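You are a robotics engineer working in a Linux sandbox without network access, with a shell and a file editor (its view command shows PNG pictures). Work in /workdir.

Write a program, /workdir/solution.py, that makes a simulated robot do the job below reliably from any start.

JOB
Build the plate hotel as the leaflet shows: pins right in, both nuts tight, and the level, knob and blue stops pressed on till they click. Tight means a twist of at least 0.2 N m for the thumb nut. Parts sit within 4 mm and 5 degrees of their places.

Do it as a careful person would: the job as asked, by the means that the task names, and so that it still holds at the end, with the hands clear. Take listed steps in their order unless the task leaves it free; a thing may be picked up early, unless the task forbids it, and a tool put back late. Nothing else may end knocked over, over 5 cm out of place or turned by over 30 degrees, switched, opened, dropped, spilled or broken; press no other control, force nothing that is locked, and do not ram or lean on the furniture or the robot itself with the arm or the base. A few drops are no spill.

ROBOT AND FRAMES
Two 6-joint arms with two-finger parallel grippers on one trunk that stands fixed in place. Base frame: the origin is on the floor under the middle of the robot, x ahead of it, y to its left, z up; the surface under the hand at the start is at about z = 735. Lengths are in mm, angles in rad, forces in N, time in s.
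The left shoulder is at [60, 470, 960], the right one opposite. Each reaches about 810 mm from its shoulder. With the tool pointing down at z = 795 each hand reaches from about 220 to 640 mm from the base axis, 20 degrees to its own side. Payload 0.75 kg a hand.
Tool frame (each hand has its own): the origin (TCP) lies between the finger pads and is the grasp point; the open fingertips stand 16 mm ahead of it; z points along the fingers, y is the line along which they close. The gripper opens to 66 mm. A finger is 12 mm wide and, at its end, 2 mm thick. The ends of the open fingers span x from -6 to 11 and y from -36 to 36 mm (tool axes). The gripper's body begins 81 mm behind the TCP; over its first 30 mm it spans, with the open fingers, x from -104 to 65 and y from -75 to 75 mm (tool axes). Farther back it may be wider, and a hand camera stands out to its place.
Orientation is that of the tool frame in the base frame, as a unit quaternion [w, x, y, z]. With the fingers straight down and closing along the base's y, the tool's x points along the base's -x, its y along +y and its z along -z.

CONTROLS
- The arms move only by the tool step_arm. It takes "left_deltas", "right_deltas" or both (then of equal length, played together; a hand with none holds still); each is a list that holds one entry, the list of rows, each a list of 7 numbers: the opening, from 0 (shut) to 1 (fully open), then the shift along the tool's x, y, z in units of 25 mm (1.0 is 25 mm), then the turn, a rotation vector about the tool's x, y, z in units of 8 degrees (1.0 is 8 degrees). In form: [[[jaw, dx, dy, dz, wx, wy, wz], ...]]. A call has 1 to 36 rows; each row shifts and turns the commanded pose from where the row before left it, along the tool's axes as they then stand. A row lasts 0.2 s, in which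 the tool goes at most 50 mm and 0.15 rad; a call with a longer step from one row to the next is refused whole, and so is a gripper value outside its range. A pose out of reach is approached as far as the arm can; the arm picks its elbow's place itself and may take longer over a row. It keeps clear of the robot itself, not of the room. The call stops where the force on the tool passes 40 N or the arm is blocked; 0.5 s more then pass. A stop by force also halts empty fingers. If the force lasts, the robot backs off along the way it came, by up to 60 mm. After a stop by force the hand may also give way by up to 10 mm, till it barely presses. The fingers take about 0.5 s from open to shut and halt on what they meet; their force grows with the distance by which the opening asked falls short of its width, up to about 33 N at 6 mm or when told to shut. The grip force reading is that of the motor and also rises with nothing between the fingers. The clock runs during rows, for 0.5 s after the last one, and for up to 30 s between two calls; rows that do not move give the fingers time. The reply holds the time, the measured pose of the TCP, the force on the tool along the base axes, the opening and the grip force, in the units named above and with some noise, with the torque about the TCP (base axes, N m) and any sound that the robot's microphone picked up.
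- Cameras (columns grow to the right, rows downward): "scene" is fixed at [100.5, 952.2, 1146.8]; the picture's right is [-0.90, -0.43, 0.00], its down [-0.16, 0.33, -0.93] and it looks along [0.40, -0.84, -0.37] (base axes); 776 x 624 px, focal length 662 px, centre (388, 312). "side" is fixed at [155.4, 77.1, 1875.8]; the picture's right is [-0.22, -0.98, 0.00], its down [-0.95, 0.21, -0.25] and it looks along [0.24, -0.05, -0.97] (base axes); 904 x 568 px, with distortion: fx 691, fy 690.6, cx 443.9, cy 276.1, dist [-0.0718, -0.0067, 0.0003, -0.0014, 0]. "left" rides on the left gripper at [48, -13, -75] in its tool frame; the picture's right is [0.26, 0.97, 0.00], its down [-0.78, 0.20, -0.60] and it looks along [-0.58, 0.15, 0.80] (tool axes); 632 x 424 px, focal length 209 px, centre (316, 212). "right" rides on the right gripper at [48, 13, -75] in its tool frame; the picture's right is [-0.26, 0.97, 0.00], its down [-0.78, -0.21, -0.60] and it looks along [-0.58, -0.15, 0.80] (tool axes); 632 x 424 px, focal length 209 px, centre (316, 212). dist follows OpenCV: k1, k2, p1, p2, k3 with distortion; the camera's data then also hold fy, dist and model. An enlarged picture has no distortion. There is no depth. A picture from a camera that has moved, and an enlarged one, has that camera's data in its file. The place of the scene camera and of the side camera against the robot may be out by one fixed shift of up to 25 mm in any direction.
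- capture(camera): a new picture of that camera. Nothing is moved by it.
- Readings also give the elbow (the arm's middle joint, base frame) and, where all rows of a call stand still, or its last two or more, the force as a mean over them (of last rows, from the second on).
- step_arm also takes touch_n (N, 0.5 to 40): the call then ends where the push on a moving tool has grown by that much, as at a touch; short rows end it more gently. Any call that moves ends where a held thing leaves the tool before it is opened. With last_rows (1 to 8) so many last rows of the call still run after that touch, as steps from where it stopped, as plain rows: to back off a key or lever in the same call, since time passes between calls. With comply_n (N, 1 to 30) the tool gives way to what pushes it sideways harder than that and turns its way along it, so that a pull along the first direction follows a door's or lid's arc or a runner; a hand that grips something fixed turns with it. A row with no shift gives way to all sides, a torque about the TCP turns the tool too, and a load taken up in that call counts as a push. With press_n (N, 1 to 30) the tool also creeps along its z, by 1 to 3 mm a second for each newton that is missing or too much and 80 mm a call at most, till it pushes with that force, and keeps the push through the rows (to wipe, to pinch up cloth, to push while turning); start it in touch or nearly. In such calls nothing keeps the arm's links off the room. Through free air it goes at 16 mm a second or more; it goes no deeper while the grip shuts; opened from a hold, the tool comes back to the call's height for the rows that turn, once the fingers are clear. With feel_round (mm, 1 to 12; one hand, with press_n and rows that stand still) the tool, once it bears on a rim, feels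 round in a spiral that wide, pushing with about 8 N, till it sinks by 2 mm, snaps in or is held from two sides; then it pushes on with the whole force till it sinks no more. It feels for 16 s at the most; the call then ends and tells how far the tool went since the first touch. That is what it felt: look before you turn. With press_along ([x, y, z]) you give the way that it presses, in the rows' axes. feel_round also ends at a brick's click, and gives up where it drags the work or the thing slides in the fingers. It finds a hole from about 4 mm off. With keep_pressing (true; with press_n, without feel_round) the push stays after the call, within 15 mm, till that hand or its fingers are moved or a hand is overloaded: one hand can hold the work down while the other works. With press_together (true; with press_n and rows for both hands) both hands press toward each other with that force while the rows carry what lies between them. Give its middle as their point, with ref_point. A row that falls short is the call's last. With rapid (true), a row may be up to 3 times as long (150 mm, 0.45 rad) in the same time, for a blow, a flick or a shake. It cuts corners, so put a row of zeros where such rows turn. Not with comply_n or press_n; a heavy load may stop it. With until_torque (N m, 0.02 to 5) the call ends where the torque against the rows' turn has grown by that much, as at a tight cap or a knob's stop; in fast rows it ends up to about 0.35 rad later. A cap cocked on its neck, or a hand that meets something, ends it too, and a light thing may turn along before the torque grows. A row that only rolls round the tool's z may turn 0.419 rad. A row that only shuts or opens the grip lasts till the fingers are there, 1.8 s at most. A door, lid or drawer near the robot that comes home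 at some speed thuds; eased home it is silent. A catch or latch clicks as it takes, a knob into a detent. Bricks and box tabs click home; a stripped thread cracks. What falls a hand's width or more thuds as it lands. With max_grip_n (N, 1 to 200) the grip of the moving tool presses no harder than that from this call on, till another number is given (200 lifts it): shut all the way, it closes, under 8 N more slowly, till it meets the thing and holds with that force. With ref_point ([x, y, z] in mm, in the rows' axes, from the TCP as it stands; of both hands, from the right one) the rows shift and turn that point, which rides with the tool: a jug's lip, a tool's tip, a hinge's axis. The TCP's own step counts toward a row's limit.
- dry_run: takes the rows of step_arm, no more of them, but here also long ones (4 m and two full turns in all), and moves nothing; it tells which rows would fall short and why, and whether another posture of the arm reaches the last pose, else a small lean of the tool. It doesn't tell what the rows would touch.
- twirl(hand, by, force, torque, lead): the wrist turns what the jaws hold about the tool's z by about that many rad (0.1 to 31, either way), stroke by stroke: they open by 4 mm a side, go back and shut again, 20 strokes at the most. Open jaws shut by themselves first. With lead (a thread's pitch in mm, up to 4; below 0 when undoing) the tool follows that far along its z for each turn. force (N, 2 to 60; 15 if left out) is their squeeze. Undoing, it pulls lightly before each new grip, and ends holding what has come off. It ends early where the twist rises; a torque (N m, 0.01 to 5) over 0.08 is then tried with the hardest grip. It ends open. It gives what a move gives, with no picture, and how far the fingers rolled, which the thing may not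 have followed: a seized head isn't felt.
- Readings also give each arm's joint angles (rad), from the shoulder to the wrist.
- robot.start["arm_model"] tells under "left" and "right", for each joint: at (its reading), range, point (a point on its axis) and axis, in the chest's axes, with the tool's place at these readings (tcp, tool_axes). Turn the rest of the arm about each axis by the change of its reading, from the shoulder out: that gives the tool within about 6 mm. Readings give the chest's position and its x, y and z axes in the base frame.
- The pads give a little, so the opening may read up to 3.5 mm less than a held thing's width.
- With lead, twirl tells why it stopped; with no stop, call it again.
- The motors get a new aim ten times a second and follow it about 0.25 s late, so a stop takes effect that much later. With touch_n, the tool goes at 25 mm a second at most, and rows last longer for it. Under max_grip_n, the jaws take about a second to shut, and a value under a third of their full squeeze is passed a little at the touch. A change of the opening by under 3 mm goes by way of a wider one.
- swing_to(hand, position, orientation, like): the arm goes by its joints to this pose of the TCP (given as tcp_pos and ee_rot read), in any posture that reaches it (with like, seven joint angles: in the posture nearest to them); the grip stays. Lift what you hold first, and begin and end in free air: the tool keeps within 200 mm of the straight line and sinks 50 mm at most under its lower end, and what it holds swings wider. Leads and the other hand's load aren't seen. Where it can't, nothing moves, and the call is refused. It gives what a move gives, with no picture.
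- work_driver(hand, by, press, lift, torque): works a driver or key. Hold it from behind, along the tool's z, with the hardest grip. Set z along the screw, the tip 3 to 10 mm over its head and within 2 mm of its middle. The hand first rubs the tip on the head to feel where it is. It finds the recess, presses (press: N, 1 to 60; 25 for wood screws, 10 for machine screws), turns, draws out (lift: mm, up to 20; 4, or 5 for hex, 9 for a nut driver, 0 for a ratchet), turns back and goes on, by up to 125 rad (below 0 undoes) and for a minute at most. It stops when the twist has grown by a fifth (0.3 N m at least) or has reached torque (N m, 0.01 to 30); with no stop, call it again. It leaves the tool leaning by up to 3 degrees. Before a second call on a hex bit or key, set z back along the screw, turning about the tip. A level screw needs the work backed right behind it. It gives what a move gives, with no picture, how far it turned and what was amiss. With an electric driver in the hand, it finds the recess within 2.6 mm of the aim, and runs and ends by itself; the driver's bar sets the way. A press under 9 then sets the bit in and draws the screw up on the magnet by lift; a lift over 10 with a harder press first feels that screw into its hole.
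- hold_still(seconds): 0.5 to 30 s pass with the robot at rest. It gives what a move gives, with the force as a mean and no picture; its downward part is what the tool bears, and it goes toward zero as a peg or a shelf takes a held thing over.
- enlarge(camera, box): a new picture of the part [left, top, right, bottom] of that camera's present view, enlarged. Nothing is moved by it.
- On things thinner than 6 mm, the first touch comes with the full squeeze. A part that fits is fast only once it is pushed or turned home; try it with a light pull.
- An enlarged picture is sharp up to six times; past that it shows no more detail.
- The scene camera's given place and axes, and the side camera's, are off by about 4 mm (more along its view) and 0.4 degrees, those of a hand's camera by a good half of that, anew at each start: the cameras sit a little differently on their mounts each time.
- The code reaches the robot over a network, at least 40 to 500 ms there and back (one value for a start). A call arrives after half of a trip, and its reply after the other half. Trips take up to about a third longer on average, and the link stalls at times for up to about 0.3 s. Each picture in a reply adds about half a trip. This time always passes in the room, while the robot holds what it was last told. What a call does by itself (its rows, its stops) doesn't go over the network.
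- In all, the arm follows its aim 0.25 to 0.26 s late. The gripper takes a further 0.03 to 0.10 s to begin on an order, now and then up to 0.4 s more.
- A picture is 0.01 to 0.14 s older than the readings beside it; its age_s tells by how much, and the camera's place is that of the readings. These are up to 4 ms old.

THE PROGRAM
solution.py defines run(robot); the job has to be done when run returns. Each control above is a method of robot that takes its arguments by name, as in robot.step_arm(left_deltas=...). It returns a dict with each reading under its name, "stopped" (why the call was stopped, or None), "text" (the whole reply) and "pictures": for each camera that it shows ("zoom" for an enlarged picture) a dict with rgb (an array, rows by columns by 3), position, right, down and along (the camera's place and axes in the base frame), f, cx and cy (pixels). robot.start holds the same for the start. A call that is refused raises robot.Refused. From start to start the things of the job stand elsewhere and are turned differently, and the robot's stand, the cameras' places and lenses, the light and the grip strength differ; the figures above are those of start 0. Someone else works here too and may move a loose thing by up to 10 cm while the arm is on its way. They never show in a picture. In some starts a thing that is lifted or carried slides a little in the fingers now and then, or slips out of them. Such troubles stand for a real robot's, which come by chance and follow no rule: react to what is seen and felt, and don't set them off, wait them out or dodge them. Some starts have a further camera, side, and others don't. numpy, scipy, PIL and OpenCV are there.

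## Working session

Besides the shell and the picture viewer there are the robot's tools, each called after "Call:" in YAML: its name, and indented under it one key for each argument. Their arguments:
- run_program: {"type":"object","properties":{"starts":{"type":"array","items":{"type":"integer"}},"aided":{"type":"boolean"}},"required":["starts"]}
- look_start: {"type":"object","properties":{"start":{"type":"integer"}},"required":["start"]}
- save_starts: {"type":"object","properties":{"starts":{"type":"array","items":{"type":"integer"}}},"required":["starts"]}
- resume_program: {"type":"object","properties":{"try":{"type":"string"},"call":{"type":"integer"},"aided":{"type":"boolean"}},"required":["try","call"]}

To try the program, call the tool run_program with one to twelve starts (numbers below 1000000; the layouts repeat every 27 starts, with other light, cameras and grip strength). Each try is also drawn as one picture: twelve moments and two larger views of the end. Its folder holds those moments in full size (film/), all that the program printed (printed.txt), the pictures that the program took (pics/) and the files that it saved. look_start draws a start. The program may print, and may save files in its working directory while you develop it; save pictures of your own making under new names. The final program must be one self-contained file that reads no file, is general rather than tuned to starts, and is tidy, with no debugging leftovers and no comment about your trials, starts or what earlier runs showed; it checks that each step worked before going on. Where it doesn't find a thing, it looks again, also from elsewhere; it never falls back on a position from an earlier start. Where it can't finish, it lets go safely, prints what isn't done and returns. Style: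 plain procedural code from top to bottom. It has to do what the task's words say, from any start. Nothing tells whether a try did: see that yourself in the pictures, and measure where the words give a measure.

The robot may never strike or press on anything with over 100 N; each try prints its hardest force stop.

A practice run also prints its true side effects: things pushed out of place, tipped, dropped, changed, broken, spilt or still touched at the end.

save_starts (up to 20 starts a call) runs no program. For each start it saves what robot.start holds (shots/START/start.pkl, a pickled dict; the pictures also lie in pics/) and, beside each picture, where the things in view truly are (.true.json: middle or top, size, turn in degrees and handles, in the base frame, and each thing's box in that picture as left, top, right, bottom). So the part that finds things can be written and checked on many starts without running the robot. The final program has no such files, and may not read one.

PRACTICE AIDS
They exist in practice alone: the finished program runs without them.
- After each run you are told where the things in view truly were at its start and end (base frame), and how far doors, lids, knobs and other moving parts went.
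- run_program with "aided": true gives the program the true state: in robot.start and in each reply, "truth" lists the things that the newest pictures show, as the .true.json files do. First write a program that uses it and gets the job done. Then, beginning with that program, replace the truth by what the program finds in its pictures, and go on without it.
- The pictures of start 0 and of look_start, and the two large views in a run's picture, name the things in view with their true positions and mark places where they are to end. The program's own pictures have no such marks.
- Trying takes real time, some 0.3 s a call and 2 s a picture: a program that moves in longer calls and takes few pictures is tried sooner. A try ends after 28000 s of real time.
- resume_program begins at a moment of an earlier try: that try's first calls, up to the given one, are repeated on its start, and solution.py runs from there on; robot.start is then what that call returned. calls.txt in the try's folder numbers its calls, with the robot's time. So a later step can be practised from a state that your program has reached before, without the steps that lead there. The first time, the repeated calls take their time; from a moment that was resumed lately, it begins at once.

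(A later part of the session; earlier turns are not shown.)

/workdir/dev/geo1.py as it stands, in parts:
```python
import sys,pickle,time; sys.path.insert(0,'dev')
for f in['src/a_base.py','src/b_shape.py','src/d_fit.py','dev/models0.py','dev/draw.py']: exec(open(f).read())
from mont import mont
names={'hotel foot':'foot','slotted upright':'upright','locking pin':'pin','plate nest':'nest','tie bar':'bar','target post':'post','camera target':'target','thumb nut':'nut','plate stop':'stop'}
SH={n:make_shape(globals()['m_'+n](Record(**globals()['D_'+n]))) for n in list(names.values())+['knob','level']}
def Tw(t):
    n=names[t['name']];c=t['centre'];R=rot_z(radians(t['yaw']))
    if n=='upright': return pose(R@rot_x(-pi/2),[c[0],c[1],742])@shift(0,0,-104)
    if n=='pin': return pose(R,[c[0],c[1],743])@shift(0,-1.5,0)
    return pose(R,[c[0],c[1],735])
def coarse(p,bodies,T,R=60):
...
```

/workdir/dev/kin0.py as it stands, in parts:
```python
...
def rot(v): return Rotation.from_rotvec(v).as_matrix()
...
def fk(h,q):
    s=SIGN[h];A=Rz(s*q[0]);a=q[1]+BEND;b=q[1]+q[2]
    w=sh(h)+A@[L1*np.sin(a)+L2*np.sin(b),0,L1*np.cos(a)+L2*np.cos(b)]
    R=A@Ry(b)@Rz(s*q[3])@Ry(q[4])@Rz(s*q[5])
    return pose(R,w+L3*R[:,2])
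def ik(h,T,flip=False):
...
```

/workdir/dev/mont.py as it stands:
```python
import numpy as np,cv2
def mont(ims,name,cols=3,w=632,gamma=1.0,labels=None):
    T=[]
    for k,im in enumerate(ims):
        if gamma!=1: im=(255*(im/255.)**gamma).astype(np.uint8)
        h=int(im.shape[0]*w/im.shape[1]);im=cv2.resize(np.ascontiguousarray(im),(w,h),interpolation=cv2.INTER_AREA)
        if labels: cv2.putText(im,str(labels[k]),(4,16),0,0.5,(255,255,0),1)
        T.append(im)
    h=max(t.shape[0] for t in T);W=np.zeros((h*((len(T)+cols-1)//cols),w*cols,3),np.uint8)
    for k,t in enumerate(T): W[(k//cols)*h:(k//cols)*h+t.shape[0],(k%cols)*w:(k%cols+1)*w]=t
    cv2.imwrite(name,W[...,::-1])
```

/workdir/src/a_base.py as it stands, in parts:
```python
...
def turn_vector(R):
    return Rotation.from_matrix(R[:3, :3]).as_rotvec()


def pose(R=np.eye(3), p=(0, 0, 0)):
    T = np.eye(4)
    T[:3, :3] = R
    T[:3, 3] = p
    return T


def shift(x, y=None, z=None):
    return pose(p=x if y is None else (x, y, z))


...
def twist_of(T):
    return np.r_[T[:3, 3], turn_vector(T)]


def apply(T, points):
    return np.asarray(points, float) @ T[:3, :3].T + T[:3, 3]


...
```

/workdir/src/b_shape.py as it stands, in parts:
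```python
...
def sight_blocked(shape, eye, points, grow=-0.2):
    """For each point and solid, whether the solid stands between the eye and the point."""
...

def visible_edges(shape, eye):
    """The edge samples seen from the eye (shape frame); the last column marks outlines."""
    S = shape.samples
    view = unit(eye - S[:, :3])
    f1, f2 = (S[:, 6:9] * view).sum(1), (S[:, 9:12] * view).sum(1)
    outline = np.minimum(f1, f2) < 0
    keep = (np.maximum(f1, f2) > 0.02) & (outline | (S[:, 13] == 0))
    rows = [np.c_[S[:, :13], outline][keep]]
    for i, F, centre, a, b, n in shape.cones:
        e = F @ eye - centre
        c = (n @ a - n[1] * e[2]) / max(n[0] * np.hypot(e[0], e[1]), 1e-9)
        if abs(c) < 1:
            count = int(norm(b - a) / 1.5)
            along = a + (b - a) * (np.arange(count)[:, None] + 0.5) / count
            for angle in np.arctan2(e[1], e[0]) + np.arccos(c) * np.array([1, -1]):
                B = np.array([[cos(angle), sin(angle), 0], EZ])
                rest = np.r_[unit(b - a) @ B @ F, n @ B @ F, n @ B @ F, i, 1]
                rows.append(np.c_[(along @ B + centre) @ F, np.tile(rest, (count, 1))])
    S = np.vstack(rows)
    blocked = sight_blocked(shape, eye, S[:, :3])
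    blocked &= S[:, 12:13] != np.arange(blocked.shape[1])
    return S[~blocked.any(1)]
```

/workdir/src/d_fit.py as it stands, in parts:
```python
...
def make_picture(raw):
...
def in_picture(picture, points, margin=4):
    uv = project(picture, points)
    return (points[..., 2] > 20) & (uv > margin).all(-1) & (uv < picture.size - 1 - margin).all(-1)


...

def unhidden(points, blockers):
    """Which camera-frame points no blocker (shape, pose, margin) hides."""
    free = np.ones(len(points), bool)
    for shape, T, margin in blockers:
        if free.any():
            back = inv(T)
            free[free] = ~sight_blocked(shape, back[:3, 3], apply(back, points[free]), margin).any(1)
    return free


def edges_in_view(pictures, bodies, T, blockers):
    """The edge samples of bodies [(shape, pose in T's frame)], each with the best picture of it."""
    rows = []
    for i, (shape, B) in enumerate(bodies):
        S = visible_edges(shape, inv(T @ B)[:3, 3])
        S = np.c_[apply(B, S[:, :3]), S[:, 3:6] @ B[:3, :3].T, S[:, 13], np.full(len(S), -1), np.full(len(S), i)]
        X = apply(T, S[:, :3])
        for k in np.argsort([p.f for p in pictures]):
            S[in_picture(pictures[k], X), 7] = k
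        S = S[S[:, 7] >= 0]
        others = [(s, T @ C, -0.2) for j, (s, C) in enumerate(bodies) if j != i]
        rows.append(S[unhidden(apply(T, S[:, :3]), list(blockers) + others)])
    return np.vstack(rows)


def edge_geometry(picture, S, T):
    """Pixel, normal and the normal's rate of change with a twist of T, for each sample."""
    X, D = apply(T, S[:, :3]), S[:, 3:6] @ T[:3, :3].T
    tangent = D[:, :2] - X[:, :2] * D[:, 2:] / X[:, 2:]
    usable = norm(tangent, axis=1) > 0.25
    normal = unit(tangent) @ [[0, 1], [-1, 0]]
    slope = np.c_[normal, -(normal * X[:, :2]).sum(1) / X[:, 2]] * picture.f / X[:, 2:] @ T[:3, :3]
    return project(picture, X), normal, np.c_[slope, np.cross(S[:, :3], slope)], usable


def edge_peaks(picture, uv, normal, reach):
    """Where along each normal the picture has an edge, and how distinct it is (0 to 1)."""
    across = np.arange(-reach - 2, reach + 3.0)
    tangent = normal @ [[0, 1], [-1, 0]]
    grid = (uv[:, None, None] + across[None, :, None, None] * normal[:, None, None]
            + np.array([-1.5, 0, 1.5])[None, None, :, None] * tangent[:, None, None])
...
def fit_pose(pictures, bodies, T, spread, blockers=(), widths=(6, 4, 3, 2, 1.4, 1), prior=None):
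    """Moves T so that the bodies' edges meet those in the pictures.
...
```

View /workdir/v/a.png

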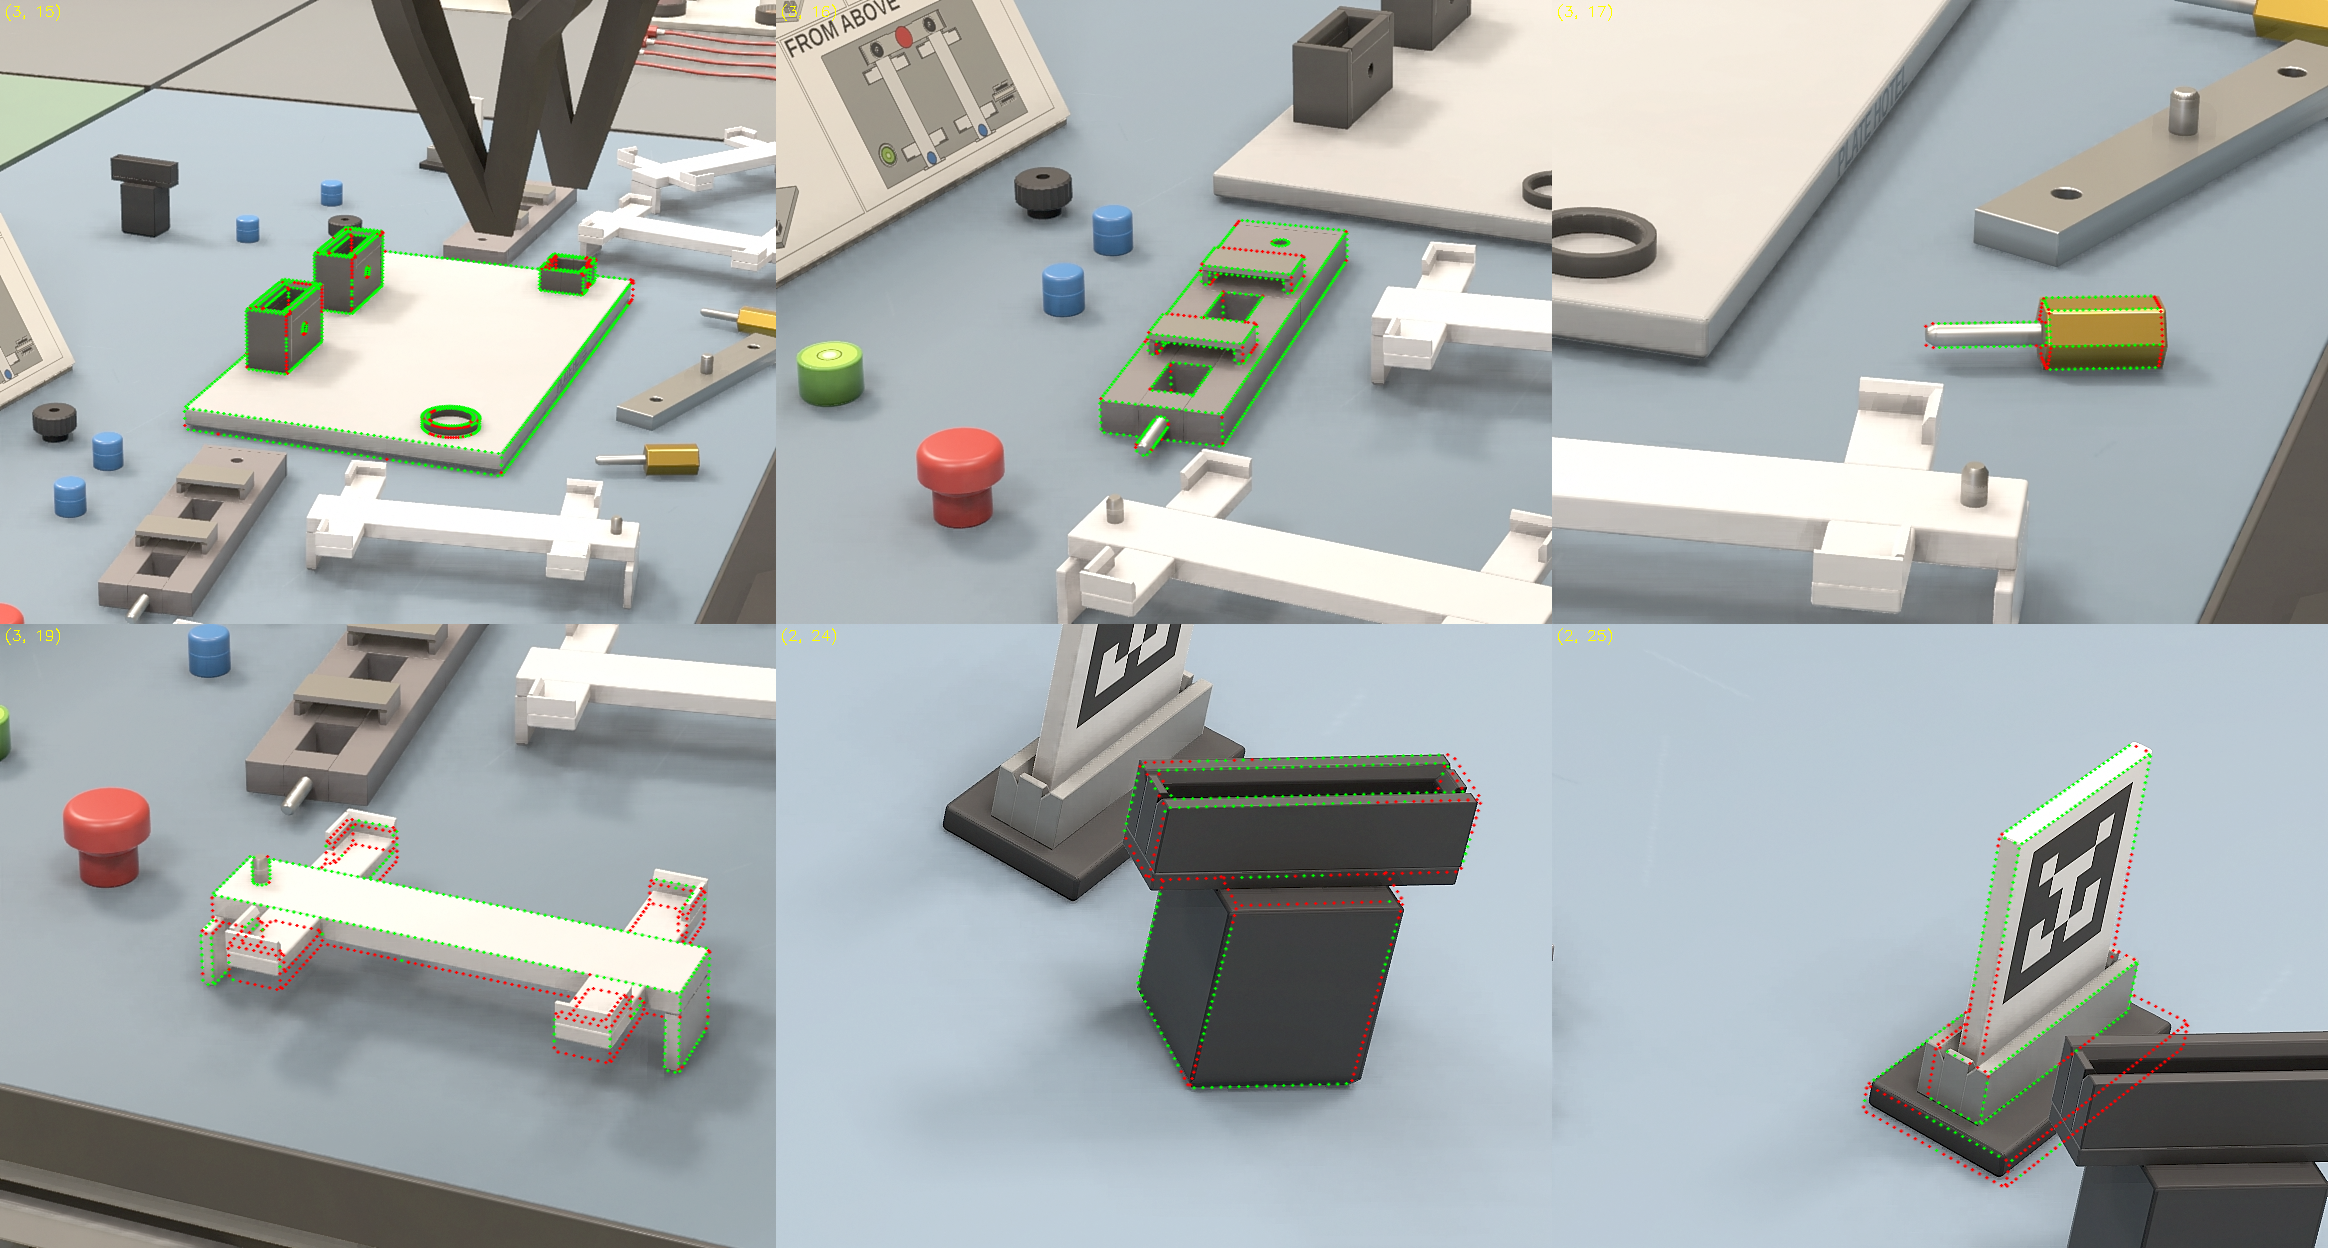

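```bash
cd /workdir; sed -i 's/^D_nest=.*/D_nest=dict(w=15,z0=22,z1=30,lw=24,ly=-81.5,lz=22,tw=15,ty=80.5,tb=85.4,a0=-62.5,a1=-43.5,b0=54,b1=73,W=47,c0=25,c1=29.6,c2=37,wt=3,wx=28,py=-74,pr=3,pz=40)/; s/^D_post=.*/D_post=dict(bw=14,bd=12,bz=41,w=26.5,d=5.5,sd=3.5,sw=24.5,z=58)/; s/^D_target=.*/D_target=dict(w=23,t=2,bw=30,bd=15,bz=5,hw=26.5,hd=5.5,hz=18)/' dev/models0.py
cat > dev/geo2.py <<'E'
__name__='x'
exec(open('dev/geo1.py').read())
import json,glob,kin0
np.set_printoptions(precision=1,suppress=True,linewidth=200)
TT={}
for f in glob.glob('shots/3/pics/*.true.json'):
    for t in json.load(open(f))['things']: TT[(t['name'],tuple(t['centre']))]=t
W=[(names[t['name']],Tw(t)) for t in TT.values()]
W+=[('knob',shift(521,438,735)),('level',shift(613,369,735))]
V=pickle.load(open('dev/views3.pkl','rb'))
st=pickle.load(open('shots/3/start.pkl','rb'))
OBS=[];ERR=[];last={}
for i,(name,h,U,raw,zraw) in enumerate(V):
    p=make_picture(raw);z=make_picture(zraw)
    M=inv(U)@p.pose
    # bodies expressed in the read tool frame
    B=[(SH[n],inv(U)@T) for n,T in W if n not in('knob','level') and in_picture(p,apply(inv(p.pose)@T,SH[n].samples[:,:3])).any()]
    if not B: continue
    best=None
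    for E in [np.eye(4)]+([last[h]] if h in last else []):
        r=fit_pose([p],B,inv(M)@E,[15,15,15,.07,.07,.07],widths=(10,7,5,3,2,1.4,1,1),prior=inv(M))
        if best is None or r.score>best.score: best=r
        if r.match>0.7: break
    r=best;E=M@r.pose
    Ut=U@inv(E);q=kin0.ik(h,U)
    print(i,h,name,round(r.match,2),r.count,'dp',Ut[:3,3]-U[:3,3],'drot',np.degrees(turn_vector(Ut@inv(U))),'tool',twist_of(inv(E))[:3],np.degrees(turn_vector(inv(E))),q)
    if r.match<0.5: continue
    last[h]=E
    ERR.append((h,U,Ut,r.cov))
    for n,T in W:
        T=r.pose@inv(U)@T
        for pic,rw in((z,zraw),(p,raw)):
            fr=in_picture(pic,apply(T,SH[n].samples[:,:3])).mean()
            if fr>0.45 and pic.f/norm(T[:3,3])>1.3:
                if n in('knob','level'): T=coarse(pic,[(SH[n],np.eye(4))],T,30)
                OBS.append((n,rw,T,h));break
pickle.dump(OBS,open('dev/obs_hand.pkl','wb'));pickle.dump(ERR,open('dev/err3.pkl','wb'))
E
time python3 dev/geo2.py
```

```text
0 left pin 0.18 2976 dp [ 16.6   5.8 -15.6] drot [-0.7 -3.2 -2.9] tool [-1.3 17.2 15.9] [-2.  -2.2  3.2] [ 1.   0.4  1.9 -0.   0.8  0. ]
1 left pin 0.28 2616 dp [ 20.4  46.1 -23. ] drot [-7.6 -2.5 -9.2] tool [36.8 41.3 -2.8] [ 7.5 -7.8  5.7] [ 1.   0.2  2.5  3.1  0.3 -3.1]
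2 left pin 0.39 1796 dp [-1.6  0.4 -9.2] drot [ 0.5 -6.2  0.4] tool [ 5.7 -1.4  7.2] [-3.7  4.3  2.7] [ 0.6  0.5  1.9  0.9  1.  -2.2]
3 left pin 0.14 1715 dp [ -5.6 -16.4 -25.4] drot [ 6.3 -8.7  0.3] tool [ 22.5 -17.1  12.3] [-4.1 -9.7  2.3] [ 1.4  0.5  1.9 -0.9  1.1  2.2]
4 left nest 0.23 2939 dp [ -8.3 -19.4  18.1] drot [ 0.1 -2.9 -1.9] tool [ -6.8 -19.9 -18.2] [-1.8 -2.2  2. ] [ 0.6  0.2  2.1 -0.   0.8 -0. ]
5 left nest 0.56 3335 dp [-4.9 -5.4  8.3] drot [-2.7 -5.4 -2. ] tool [-4.4 -7.1 -7.2] [-0.  -5.9  2.3] [ 0.6 -0.1  2.6  0.3  0.  -0.3]
6 left nest 0.47 3045 dp [ 0.8  3.2 -5.2] drot [ 3.3 -4.  -0.1] tool [5.8 0.5 2. ] [-2.5  4.3  1.4] [ 0.2  0.4  2.   0.7  1.1 -2.1]
7 left nest 0.19 1344 dp [ 2.9  1.5 -1.2] drot [-1.   3.1 -0.5] tool [-1.7 -0.4  3. ] [0.1 3.  1.2] [ 1.1  0.4  2.  -0.8  1.1  2.1]
8 left nest2 0.52 931 dp [-1.9 -2.8  1.6] drot [-0.3 -5.5 -3.6] tool [ 1.8 -2.6 -2. ] [ 0.3 -5.9  3. ] [ 0.1  0.1  2.1 -0.1  0.9  0.2]
9 left nest2 0.22 926 dp [-0.8 -4.9  1.1] drot [-1.5  6.3  3.8] tool [-0.3 -4.7 -1.8] [-0.7  6.7 -3.4] [ 0.2 -0.2  2.7 -1.4  0.2  1.4]
10 left nest2 0.3 3837 dp [11.4 16.1 23.9] drot [ 6.3  6.  -1.2] tool [ -5.5  15.  -26.6] [ 3.1  8.1 -1.3] [-0.5  0.2  2.2  0.7  1.1 -2.1]
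11 left nest2 0.22 402 dp [  0.  -37.9  -3. ] drot [11.   1.8 -2. ] tool [ 25.2 -13.7 -25. ] [-3.4 -9.9  4.5] [ 0.6  0.3  2.1 -0.8  1.2  2.3]
12 left upright 0.46 1043 dp [-2.5 -9.4  2.6] drot [-1.3 -4.9 -3.1] tool [-1.8 -9.4 -3.1] [-1.  -5.2  2.8] [ 0.5  0.6  1.4 -0.1  1.1  0. ]
13 left upright 0.22 1321 dp [ 4.3 24.7 24.4] drot [-7.7 13.9 -5.8] tool [ -6.9  25.4 -22.9] [14.3  8.9 -1.9] [ 0.5  0.3  2.2 -0.6  0.1  0.6]
14 left upright 0.36 2930 dp [ 5.   0.2 -3.8] drot [ 4.1 -1.3  0. ] tool [2.4 5.4 2.2] [-1.1  4.2  0.2] [ 0.1  0.7  1.5  0.7  1.2 -1.9]
15 left upright 0.27 1002 dp [ 2.8 -7.8 -1.5] drot [-3.1  6.3 -1.1] tool [ 2.7 -7.7 -2.1] [-0.1  6.5  3. ] [ 0.8  0.7  1.5 -0.8  1.2  1.9]
16 left upr_top 0.62 668 dp [-0.4 -8.1  3.7] drot [-0.5 -4.  -3.5] tool [-2.1 -7.5 -4.3] [-0.8 -4.3  3.2] [ 0.3  0.5  1.5 -0.1  1.1  0.1]
17 left upr_top 0.19 1082 dp [-0.8 22.2 -7.5] drot [-5.8 -4.1 -4.3] tool [11.2 20.3  3.2] [ 5.7 -6.   0.7] [ 0.3  0.2  2.3 -1.2  0.1  1.2]
18 left upr_top 0.31 2968 dp [ 5.4  1.6 -2.5] drot [5.  0.2 0. ] tool [2.1 5.8 0.9] [-0.4  5.  -0.3] [-0.1  0.6  1.6  0.7  1.1 -1.9]
19 left upr_top 0.22 760 dp [-1.5 -2.7 19.1] drot [-8.4  3.7 -1.4] tool [-11.    2.4 -15.7] [3.5 8.6 0.4] [ 0.7  0.7  1.6 -0.8  1.2  2. ]
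20 left knob 0.75 223 dp [-0.2 -2.4 -2.1] drot [-0.8 -4.7 -3.4] tool [-0.  -2.6  1.8] [ 0.5 -5.1  2.9] [ 0.2  0.6  1.4 -0.1  1.1  0.1]
21 left knob 0.26 269 dp [23.8  4.4 12. ] drot [  4.8   5.  -10.3] tool [-25.5   7.7   4.3] [ 2.7  4.4 11.3] [ 0.2  0.3  2.2 -1.1  0.1  1.1]
22 left knob 0.22 3094 dp [ 5.7 51.5 26.5] drot [ 5.7  4.7 -0.3] tool [ 22.7  17.6 -50.6] [ 2.2  6.8 -1.9] [-0.2  0.6  1.5  0.7  1.1 -1.9]
23 left knob 0.3 363 dp [ 22.  -31.4  21.5] drot [-5.4  2.1  0.7] tool [ -5.6 -30.3 -31.4] [ 0.4  5.8 -0.3] [ 0.5  0.7  1.5 -0.8  1.3  1.9]
24 left level 0.22 110 dp [-8.3 -7.5  6.8] drot [-0.9  2.2 -0.6] tool [ 6.5 -8.5 -7.6] [1.3 1.9 0.8] [ 0.2  1.1  0.5 -0.1  1.5  0. ]
25 left level 0.23 191 dp [-15.    7.4 -10.7] drot [-0.6 -1.3 -5. ] tool [19.6  3.2  0.4] [ 2.9 -1.8  3.9] [ 0.2  0.6  1.8 -0.4  0.2  0.4]
26 left level 0.16 2837 dp [67.9 53.5 -9.2] drot [ 3.5 12.4 -5.5] tool [ 34.2  76.8 -22. ] [12.3  6.1 -2.7] [-0.1  1.   0.9  0.6  1.3 -1.6]
27 left level 0.8 188 dp [ -6.7 -15.9   1.8] drot [-2.2 -2.7 -5.2] tool [ 10.5  -2.7 -13.5] [ 6.1 -0.4  1.3] [ 0.5  1.1  0.8 -0.8  1.4  1.7]
28 left stop 0.85 253 dp [-4.3 -7.2  2.5] drot [-0.6 -4.8 -2.7] tool [ 1.  -8.1 -3. ] [-1.3 -4.8  2.4] [ 0.4  1.   0.8 -0.1  1.4  0. ]
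29 left stop 0.24 729 dp [-3.1 11.8 12.5] drot [-3.5  6.6 -4. ] tool [ -0.2  10.3 -14.1] [7.2 4.4 0.3] [ 0.4  0.5  1.9 -0.3  0.2  0.2]
30 left stop 0.34 2789 dp [ 0.4 12.3  3.5] drot [ 4.  -3.2  0.7] tool [  7.8  -0.4 -10.1] [-3.2  4.   0.9] [ 0.1  1.   1.   0.7  1.3 -1.7]
31 left stop 0.37 682 dp [ -5.2  -0.5 -13.2] drot [ 3.3  1.  -2.5] tool [12.1  1.2  7.2] [-0.7 -2.   3.7] [ 0.7  1.   1.  -0.8  1.4  1.7]
32 left ring 0.5 2329 dp [ -6.  -13.5   2.1] drot [-3.5 -4.5 -2.7] tool [ -6.3 -13.3  -2.3] [-1.2 -5.5  2.7] [ 0.8  0.7  1.2  0.   1.2 -0. ]
33 left ring 0.45 2752 dp [-7.8 -9.5 10.8] drot [-2.7 -5.9 -2.2] tool [ -7.7 -12.2  -7.7] [-1.1 -5.8  3.4] [ 0.8  0.4  2.1  0.3  0.1 -0.4]
34 left ring 0.49 2292 dp [-0.4 -1.9 -7. ] drot [ 0.4 -6.2  0.6] tool [2.9 1.6 6.4] [-4.8  3.1  2.5] [ 0.5  0.8  1.3  0.7  1.3 -1.9]
35 left ring 0.2 1897 dp [-13.5 -45.2  22.1] drot [-0.5  4.3  1.2] tool [  3.7 -35.  -38.5] [-1.1  4.4  0.1] [ 1.2  0.7  1.4 -0.8  1.2  1.8]
36 left socket 0.51 1362 dp [ -9.2 -11.4  11.5] drot [-2.4 -5.6 -2.7] tool [ -7.6 -14.5  -8.9] [-0.4 -5.7  3.4] [ 0.7  0.8  1.3  0.   0.5 -0.1]
37 right pin 0.17 3175 dp [10.6 -8.2  4.5] drot [ 0.1  3.2 -1.3] tool [  0.2 -13.4  -4.6] [-2.4  1.7  1.7] [ 1.   0.2  2.1 -0.   0.7  0. ]
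38 right pin 0.17 2767 dp [-3.6 -0.7 -6.6] drot [-4.9 -3.2 -1. ] tool [6.3 2.7 3.2] [ 4.7  2.2 -2.8] [ 1.   0.1  2.7 -3.1  0.4  3.1]
39 right pin 0.18 2777 dp [ 19.2   1.  -13.1] drot [-1.2  1.5  0.2] tool [ -0.6 -15.6  17.3] [-0.5  1.8  0.3] [ 1.   0.1  2.7  3.1  0.3 -3.1]
40 right pin 0.19 2717 dp [ 16.1   5.1 -15.3] drot [-2.  -1.6 -0.2] tool [-0.3 -9.8 20.5] [ 2.   0.8 -1.4] [ 1.   0.1  2.7 -3.   0.3  3. ]
41 right bar 0.11 2473 dp [13.7 -0.1 13.5] drot [-2.6  8.1  1.8] tool [-17.5  -3.1  -7.3] [-0.2  8.6 -1.4] [ 1.1  0.4  2.  -0.6  0.5  1.3]
42 right bar 0.32 2220 dp [-24.3  -2.1   1.3] drot [ 0.8 -1.4 -3.4] tool [ 13.3   4.7 -19.9] [ 2.4 -1.8  2.3] [ 1.3  0.4  2.2 -1.7  0.8  2.6]
43 right bar 0.55 2082 dp [  4.2 -14.6   1.1] drot [ 1.6  0.2 -6.6] tool [-11.6  -5.2   8.5] [4.2 0.2 5.3] [ 1.3  0.9  1.2 -0.7  1.5  2.5]
44 right bar 0.64 1785 dp [14.3 -2.7  9.1] drot [ 3.5  4.3 -5.6] tool [ -4.2 -15.8  -5.3] [ 1.6 -2.1  7.5] [ 0.6  0.4  2.3  2.   0.6 -2.8]
45 right tongue 0.55 1716 dp [  3.8 -13.   -1.9] drot [ 0.7  1.6 -8.2] tool [ -7.3 -11.4   2.3] [2.2 0.4 8.1] [ 0.7 -0.1  2.8 -0.7  0.3  1.7]
46 right tongue 0.28 1625 dp [  2.4 -16.9 -11.9] drot [ 2.2 -5.6 -7.9] tool [ -0.7 -16.9  12.1] [ 0.9 -5.7  8.1] [ 1.1 -0.1  2.8 -1.3  0.6  2.6]
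47 right tongue 0.57 627 dp [-4.9 -9.3  0.9] drot [-0.6 -0.5 -7.1] tool [-7.8 -5.7  4.3] [ 3.4 -0.   6.3] [ 0.8  0.3  2.1 -0.4  1.2  2.5]
48 right tongue 0.58 3338 dp [15.2 -2.2  7.2] drot [ 4.   2.3 -6.4] tool [-12.5 -11.4  -1. ] [ 1.4 -3.1  7.1] [-0.5  0.2  2.8  1.4  0.9 -2.7]
49 right psocket 0.65 1956 dp [ 1.4 -3.6  0.7] drot [ 1.3  3.4 -6.9] tool [-1.8 -3.3 -1.3] [-0.9  2.3  7.4] [0.5 0.2 2.1 0.2 0.8 0.4]
50 right psocket 0.32 2025 dp [-15.  -14.6   7.7] drot [ 2.2 -0.6 -5.4] tool [  5.  -14.3 -16.4] [ 1.2 -1.4  5.5] [ 0.9 -0.   2.6 -1.4  0.4  2.4]
51 right psocket 0.32 1434 dp [-14.8 -10.3   4. ] drot [ 1.9 -4.4 -3.6] tool [ -6.2 -17.4   0.3] [-2.3  0.8  5.5] [ 0.9  0.5  1.7 -0.4  1.3  2.3]
52 right psocket 0.35 2596 dp [23.  -6.9 -8.6] drot [ 6.6  2.3 -3.6] tool [  0.8 -25.    5.3] [-1.2 -5.6  5.4] [-0.1  0.2  2.5  1.5  0.9 -2.4]
53 right socket 0.47 1007 dp [ 1.2 -1.5  2.6] drot [ 1.7  2.7 -6.5] tool [-1.4 -0.9 -2.8] [-1.3  1.7  6.9] [0.2 0.5 1.5 0.2 1.  0.3]
54 right socket 0.2 1064 dp [-16.7 -28.8   6.7] drot [11.2 -6.   5.3] tool [  3.5 -29.6 -16.3] [-13.3  -3.3   1.7] [ 0.4  0.3  2.2 -1.3  0.2  1.8]
real	2m19.827s
user	2m6.030s
sys	0m1.709s
```

```bash
cd /workdir; python3 - <<'E'
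s=open('src/b_shape.py').read()
s=s.replace('''def visible_edges(shape, eye):
    """The edge samples seen from the eye (shape frame); the last column marks outlines."""''','''def facing_edges(shape, eye):
    """The edge samples that face the eye (shape frame); the last column marks outlines."""''')
s=s.replace('''    S = np.vstack(rows)
    blocked = sight_blocked(shape, eye, S[:, :3])
    blocked &= S[:, 12:13] != np.arange(blocked.shape[1])
    return S[~blocked.any(1)]
''','''    return np.vstack(rows)
''')
open('src/b_shape.py','w').write(s)
s=open('src/d_fit.py').read()
a=s.index('def unhidden');b=s.index('def edge_geometry')
s=s[:a]+'''def unhidden(points, blockers):
    """Which camera-frame points no blocker (shape, pose, margin) hides."""
    free = np.ones(len(points), bool)
    for shape, T, margin in blockers:
        back = inv(T)
        eye, local = back[:3, 3], apply(back, points)
        rate = np.where(np.abs(local - eye) < 1e-6, 1e-6, local - eye)
        t = np.sort([(shape.lo - 2 * margin - eye) / rate, (shape.hi + 2 * margin - eye) / rate], axis=0)
        near = free & (np.maximum(t[0].max(1), 0) < np.minimum(t[1].min(1), 1))
        if near.any():
            free[near] = ~sight_blocked(shape, eye, local[near], margin).any(1)
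    return free


def edges_in_view(pictures, bodies, T, blockers, spacing=3.5):
    """The visible edge samples of bodies [(shape, pose in T's frame)].

    Rows of [point, tangent, outline, index of the sharpest picture of it, index of the body].
    """
    rows = []
    for i, (shape, B) in enumerate(bodies):
        eye = inv(T @ B)[:3, 3]
        S = facing_edges(shape, eye)
        X = apply(T @ B, S[:, :3])
        which, scale = np.full(len(S), -1), np.zeros(len(S))
        for k in np.argsort([p.f for p in pictures]):
            seen = in_picture(pictures[k], X)
            which[seen], scale[seen] = k, pictures[k].f / X[seen, 2]
        keep = np.arange(len(S)) * 0.618034 % 1 < 2 * scale / spacing
        if keep.any():
            S, X, which = S[keep], X[keep], which[keep]
            own = sight_blocked(shape, eye, S[:, :3])
            keep = ~(own & (S[:, 12:13] != np.arange(own.shape[1]))).any(1)
            others = [(s, T @ C, -0.2) for j, (s, C) in enumerate(bodies) if j != i]
            keep[keep] = unhidden(X[keep], list(blockers) + others)
            rows.append(np.c_[apply(B, S[:, :3]), S[:, 3:6] @ B[:3, :3].T, S[:, 13], which,
                              np.full(len(S), i)][keep])
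    return np.vstack(rows + [np.zeros((0, 9))])


'''+s[b:]
open('src/d_fit.py','w').write(s)
E
cat > dev/errfit.py <<'E'
import sys,pickle; sys.path.insert(0,'dev')
import kin0
from kin0 import *
from scipy.optimize import least_squares
np.set_printoptions(precision=1,suppress=True,linewidth=200)
def tw(T): return np.r_[T[:3,3],Rotation.from_matrix(T[:3,:3]).as_rotvec()]
def qq(h,U):
    q=ik(h,U)
    return ik(h,U,True) if abs(q[3])>2.3 else q
def model(h,q,x):
    return fk(h,q+x[:6])@pose(rot(x[9:12]),x[6:9])
def fiterr(ERR,h):
    D=[(qq(h,U),U,Ut) for hh,U,Ut,c in ERR if hh==h]
    W=np.r_[1,1,1,200,200,200]/2
    def res(x): return np.r_[np.concatenate([tw(np.linalg.inv(model(h,q,x))@Ut)*W for q,U,Ut in D]),x[:6]/0.1,x[6:9]/3,x[9:]/0.01]
    r=least_squares(res,np.zeros(12),loss='soft_l1')
    return r,D
if __name__=='__main__':
    ERR=pickle.load(open('dev/err3.pkl','rb'))
    for h in('left','right'):
        r,D=fiterr(ERR,h);x=r.x
        print(h,np.degrees(x[:6]),x[6:9],np.degrees(x[9:]))
        for q,U,Ut in D:
            e=tw(Ut@np.linalg.inv(model(h,q,x)));print(q,Ut[:3,3]-model(h,q,x)[:3,3],np.degrees(e[3:]))
E
python3 dev/errfit.py
```

```text
left [ 1.7 -1.9  2.6 -1.2 -5.1 -0.4] [5.  4.2 1. ] [ 0.1 -0.5  0. ]
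[ 0.6 -0.1  2.6  0.3  0.  -0.3] [-1.  -7.7  4.6] [-1.5 -0.6  0.4]
[ 0.1  0.1  2.1 -0.1  0.9  0.2] [-0.6  1.5  1.8] [-0.2 -0.7 -0.2]
[ 0.3  0.5  1.5 -0.1  1.1  0.1] [ 0.4 -1.2  0.5] [ 0.5  0.7 -0.3]
[ 0.2  0.6  1.4 -0.1  1.1  0.1] [-1.3  5.5 -5.9] [-0.9  0.1 -0.3]
[ 0.5  1.1  0.8 -0.8  1.4  1.7] [-7.   5.9 -0.3] [-1.2 -0.1  0.7]
[ 0.4  1.   0.8 -0.1  1.4  0. ] [-6.   3.5 -2.9] [ 0.4 -0.   0. ]
[ 0.7  0.8  1.3  0.   0.5 -0.1] [-2.1 -1.8  1.5] [ 0.  -1.2 -0. ]
right [-1.7  0.2 -0.3  2.6  2.   4. ] [-2.7 -0.2  0.6] [-0.3  0.2  0. ]
[ 1.3  0.9  1.2 -0.7  1.5  2.5] [-0.1  0.6  1.7] [0.3 0.4 0.1]
[ 0.6  0.4  2.3  2.   0.6 -2.8] [ 0.4 -2.4  0.5] [ 0.1  0.4 -0. ]
[ 0.7 -0.1  2.8 -0.7  0.3  1.7] [ 0.2 -1.2 -0.9] [-0.   0.2  0.1]
[ 0.8  0.3  2.1 -0.4  1.2  2.5] [ 0.4  0.  -1.3] [-0.1 -0.1  0.3]
[-0.5  0.2  2.8  1.4  0.9 -2.7] [ 2.3  1.8 -0.4] [ 0.4  0.3 -0.1]
[0.5 0.2 2.1 0.2 0.8 0.4] [0.3 1.3 0.6] [-0.3 -0.1  0.2]
```

```bash
cd /workdir; cat > dev/geo3.py <<'E'
__name__='x'
src=open('dev/geo2.py').read()
exec(src[:src.index('OBS=[];ERR')])
import errfit
ERR=pickle.load(open('dev/err3.pkl','rb'))
for it in range(2):
  X={h:errfit.fiterr(ERR,h)[0].x for h in('left','right')}
  OBS=[];ERR=[]
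  for i,(name,h,U,raw,zraw) in enumerate(V):
    p=make_picture(raw);z=make_picture(zraw)
    M=inv(U)@p.pose
    U0=errfit.model(h,errfit.qq(h,U),X[h])
    B=[(SH[n],inv(U0)@T) for n,T in W if n not in('knob','level') and in_picture(p,apply(inv(U0@M)@T,SH[n].samples[:,:3])).any()]
    if not B: continue
    r=fit_pose([p],B,inv(M),[5,5,5,.02,.02,.02],widths=(8,5,3,2,1.4,1))
    Ut=U0@inv(M@r.pose)
    if it: print(i,round(r.match,2),r.count,end=' | ')
    if r.match<0.42 or r.count<100: continue
    ERR.append((h,U,Ut,r.cov))
    for n,T in W:
        T=r.pose@inv(U0)@T
        for pic,rw in((z,zraw),(p,raw)):
            fr=in_picture(pic,apply(T,SH[n].samples[:,:3])).mean()
            if fr>0.45 and pic.f/norm(T[:3,3])>1.3:
                if n in('knob','level') and it: T=coarse(pic,[(SH[n],np.eye(4))],T,30)
                OBS.append((n,rw,T,h));break
pickle.dump(OBS,open('dev/obs_hand.pkl','wb'));pickle.dump(ERR,open('dev/err3.pkl','wb'))
E
time python3 dev/geo3.py; python3 dev/errfit.py
```

```text
0 0.63 1021 | 1 0.26 855 | 2 0.53 635 | 3 0.08 959 | 4 0.52 1232 | 5 0.65 1205 | 6 0.72 1125 | 7 0.64 808 | 8 0.57 554 | 9 0.69 632 | 10 0.54 983 | 11 0.74 284 | 12 0.53 659 | 13 0.61 847 | 14 0.61 1063 | 15 0.77 649 | 16 0.66 488 | 17 0.62 721 | 18 0.57 941 | 19 0.78 663 | 20 0.8 171 | 21 0.86 360 | 22 0.27 775 | 23 0.78 225 | 24 0.97 63 | 25 0.9 164 | 26 0.22 752 | 27 0.8 148 | 28 0.74 244 | 29 0.68 427 | 30 0.42 912 | 31 0.81 533 | 32 0.55 1139 | 33 0.55 1122 | 34 0.54 824 | 35 0.49 751 | 36 0.61 644 | 37 0.55 1418 | 38 0.36 1231 | 39 0.55 1219 | 40 0.55 1227 | 41 0.48 1060 | 42 0.71 911 | 43 0.59 837 | 44 0.69 683 | 45 0.54 863 | 46 0.49 734 | 47 0.61 392 | 48 0.58 1163 | 49 0.62 1011 | 50 0.65 926 | 51 0.59 780 | 52 0.65 1021 | 53 0.56 681 | 54 0.62 637 | left [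 1.5 -2.2  2.8 -1.  -5.9 -1. ] [7.4 0.4 0.6] [-0.4  0.1  0. ]
[ 1.   0.4  1.9 -0.   0.8  0. ] [ -1.7 -14.1   0. ] [-0.6 -0.   0. ]
[ 0.6  0.5  1.9  0.9  1.  -2.2] [-4.1 -4.6 -0.1] [-0.6 -0.6  0.1]
[ 0.6  0.2  2.1 -0.   0.8 -0. ] [ 1.  -8.1  1. ] [-0.6 -0.3  0. ]
[ 0.6 -0.1  2.6  0.3  0.  -0.3] [ 1.4 -7.1  3.9] [-2.   0.1 -0.1]
[ 0.2  0.4  2.   0.7  1.1 -2.1] [-3.6 -0.1 -0.4] [-0.1 -1.1 -0.2]
[ 1.1  0.4  2.  -0.8  1.1  2.1] [-5.1 -7.2  0.6] [-0.3 -0.1  0.4]
[ 0.1  0.1  2.1 -0.1  0.9  0.2] [0.9 5.5 1.2] [-0.5 -0.5  0. ]
[ 0.2 -0.2  2.7 -1.4  0.2  1.4] [1.5 3.8 7.6] [ 0.4 -1.1 -0. ]
[-0.5  0.2  2.2  0.7  1.1 -2.1] [-7.2  8.3  1.4] [ 0.5 -0.9 -0.2]
[ 0.6  0.3  2.1 -0.8  1.2  2.3] [-5.2  1.6  2.2] [-1.   0.   0.3]
[ 0.5  0.6  1.4 -0.1  1.1  0. ] [ 0.4  0.  -2.6] [0.  0.  0.1]
[ 0.5  0.3  2.2 -0.6  0.1  0.6] [-2.1 -2.8  1.6] [-0.2  0.2 -0.7]
[ 0.1  0.7  1.5  0.7  1.2 -1.9] [-5.9  4.8 -1.3] [ 0.4 -1.2 -0.2]
[ 0.8  0.7  1.5 -0.8  1.2  1.9] [-4.6  1.  -1.5] [ 0.1 -0.4  0.5]
[ 0.3  0.5  1.5 -0.1  1.1  0.1] [ 2.3  1.6 -0.9] [ 0.3  1.1 -0.1]
[ 0.3  0.2  2.3 -1.2  0.1  1.2] [-0.9  2.   3.1] [ 0.3 -0.4 -0.6]
[-0.1  0.6  1.6  0.7  1.1 -1.9] [-5.8  6.  -0.6] [ 0.5 -1.1 -0.2]
[ 0.7  0.7  1.6 -0.8  1.2  2. ] [-4.3  1.  -1.7] [ 0.3 -0.3  0.7]
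[ 0.2  0.6  1.4 -0.1  1.1  0.1] [-0.9  7.8 -5.6] [-0.6 -0.1 -0. ]
[ 0.2  0.3  2.2 -1.1  0.1  1.1] [-1.1  4.6  2.8] [ 0.4  0.5 -0.3]
[ 0.5  0.7  1.5 -0.8  1.3  1.9] [-5.3  6.1  1.3] [-1.1  0.1  0.8]
[ 0.2  0.6  1.8 -0.4  0.2  0.4] [-11.5   7.4  -6.4] [ 0.4  1.1 -0.1]
[ 0.5  1.1  0.8 -0.8  1.4  1.7] [-10.4  10.1   0.2] [-0.6 -0.7  0.9]
[ 0.4  1.   0.8 -0.1  1.4  0. ] [-4.5  6.  -4.6] [0.3 0.3 0.4]
[ 0.4  0.5  1.9 -0.3  0.2  0.2] [-1.1 -0.5  0.7] [ 0.1  0.5 -0.1]
[ 0.7  1.   1.  -0.8  1.4  1.7] [-6.6  6.9 -2.9] [-0.  -0.2  0.6]
[ 0.8  0.7  1.2  0.   1.2 -0. ] [-0.4 -5.  -3.4] [-0.5 -0.   0.2]
[ 0.8  0.4  2.1  0.3  0.1 -0.4] [-1.7 -9.8  2.1] [-1.2 -0.4 -0.6]
[ 0.5  0.8  1.3  0.7  1.3 -1.9] [-4.2  0.4 -1.4] [-0.  -0.7 -0.1]
[ 1.2  0.7  1.4 -0.8  1.2  1.8] [-7.6 -3.   2.6] [-1.5 -0.5 -0.5]
[ 0.7  0.8  1.3  0.   0.5 -0.1] [-0.  -0.9 -0.5] [-0.2 -0.6 -0.2]
right [-1.7 -0.1 -0.1  2.6  1.8  4. ] [-2.4 -0.9  1.2] [-0.2  0.1  0. ]
[ 1.   0.2  2.1 -0.   0.7  0. ] [ 0.1 -1.3  0.1] [ 0.  -0.2  0.2]
[ 1.   0.1  2.7 -0.  -0.3  0. ] [ 0.9 -2.9  0.2] [ 0.2  0.1 -0.2]
[ 1.   0.1  2.7  0.2 -0.3 -0.2] [ 0.9 -2.8 -0.1] [ 0.1  0.  -0.2]
[ 1.1  0.4  2.  -0.6  0.5  1.3] [ 4.3 -1.5  2.7] [-0.1 -1.5  0.2]
[ 1.3  0.4  2.2 -1.7  0.8  2.6] [ 0.2 -2.2 -0.2] [0.2 0.2 0.1]
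[ 1.3  0.9  1.2 -0.7  1.5  2.5] [0.3 1.2 1.5] [0.3 0.4 0.2]
[ 0.6  0.4  2.3  2.   0.6 -2.8] [ 0.3 -1.4  0.6] [0.  0.6 0.1]
[ 0.7 -0.1  2.8 -0.7  0.3  1.7] [ 1.5 -0.4 -0.5] [-0.   0.4  0.1]
[ 1.1 -0.1  2.8 -1.3  0.6  2.6] [ 1.7 -1.6 -1. ] [-0.   0.2 -0.1]
[ 0.8  0.3  2.1 -0.4  1.2  2.5] [ 1.3  0.8 -1.6] [-0.4 -0.3  0.3]
[-0.5  0.2  2.8  1.4  0.9 -2.7] [2.7 2.  0.5] [0.5 0.5 0. ]
[0.5 0.2 2.1 0.2 0.8 0.4] [1.1 2.2 0.6] [-0.2  0.2  0.2]
[ 0.9 -0.   2.6 -1.4  0.4  2.4] [ 1.2 -0.4 -0.8] [0.1 0.4 0. ]
[ 0.9  0.5  1.7 -0.4  1.3  2.3] [0.5 1.8 0. ] [-0.   0.   0.3]
[-0.1  0.2  2.5  1.5  0.9 -2.4] [ 0.9  1.7 -0.1] [ 0.4  0.2 -0. ]
[0.2 0.5 1.5 0.2 1.  0.3] [1.6 6.7 1.8] [-0.6 -0.2  0.2]
[ 0.4  0.3  2.2 -1.3  0.2  1.8] [ 0.5  4.8 -0.5] [0.  0.3 0. ]
real	1m5.609s
user	0m54.703s
sys	0m0.694s
```

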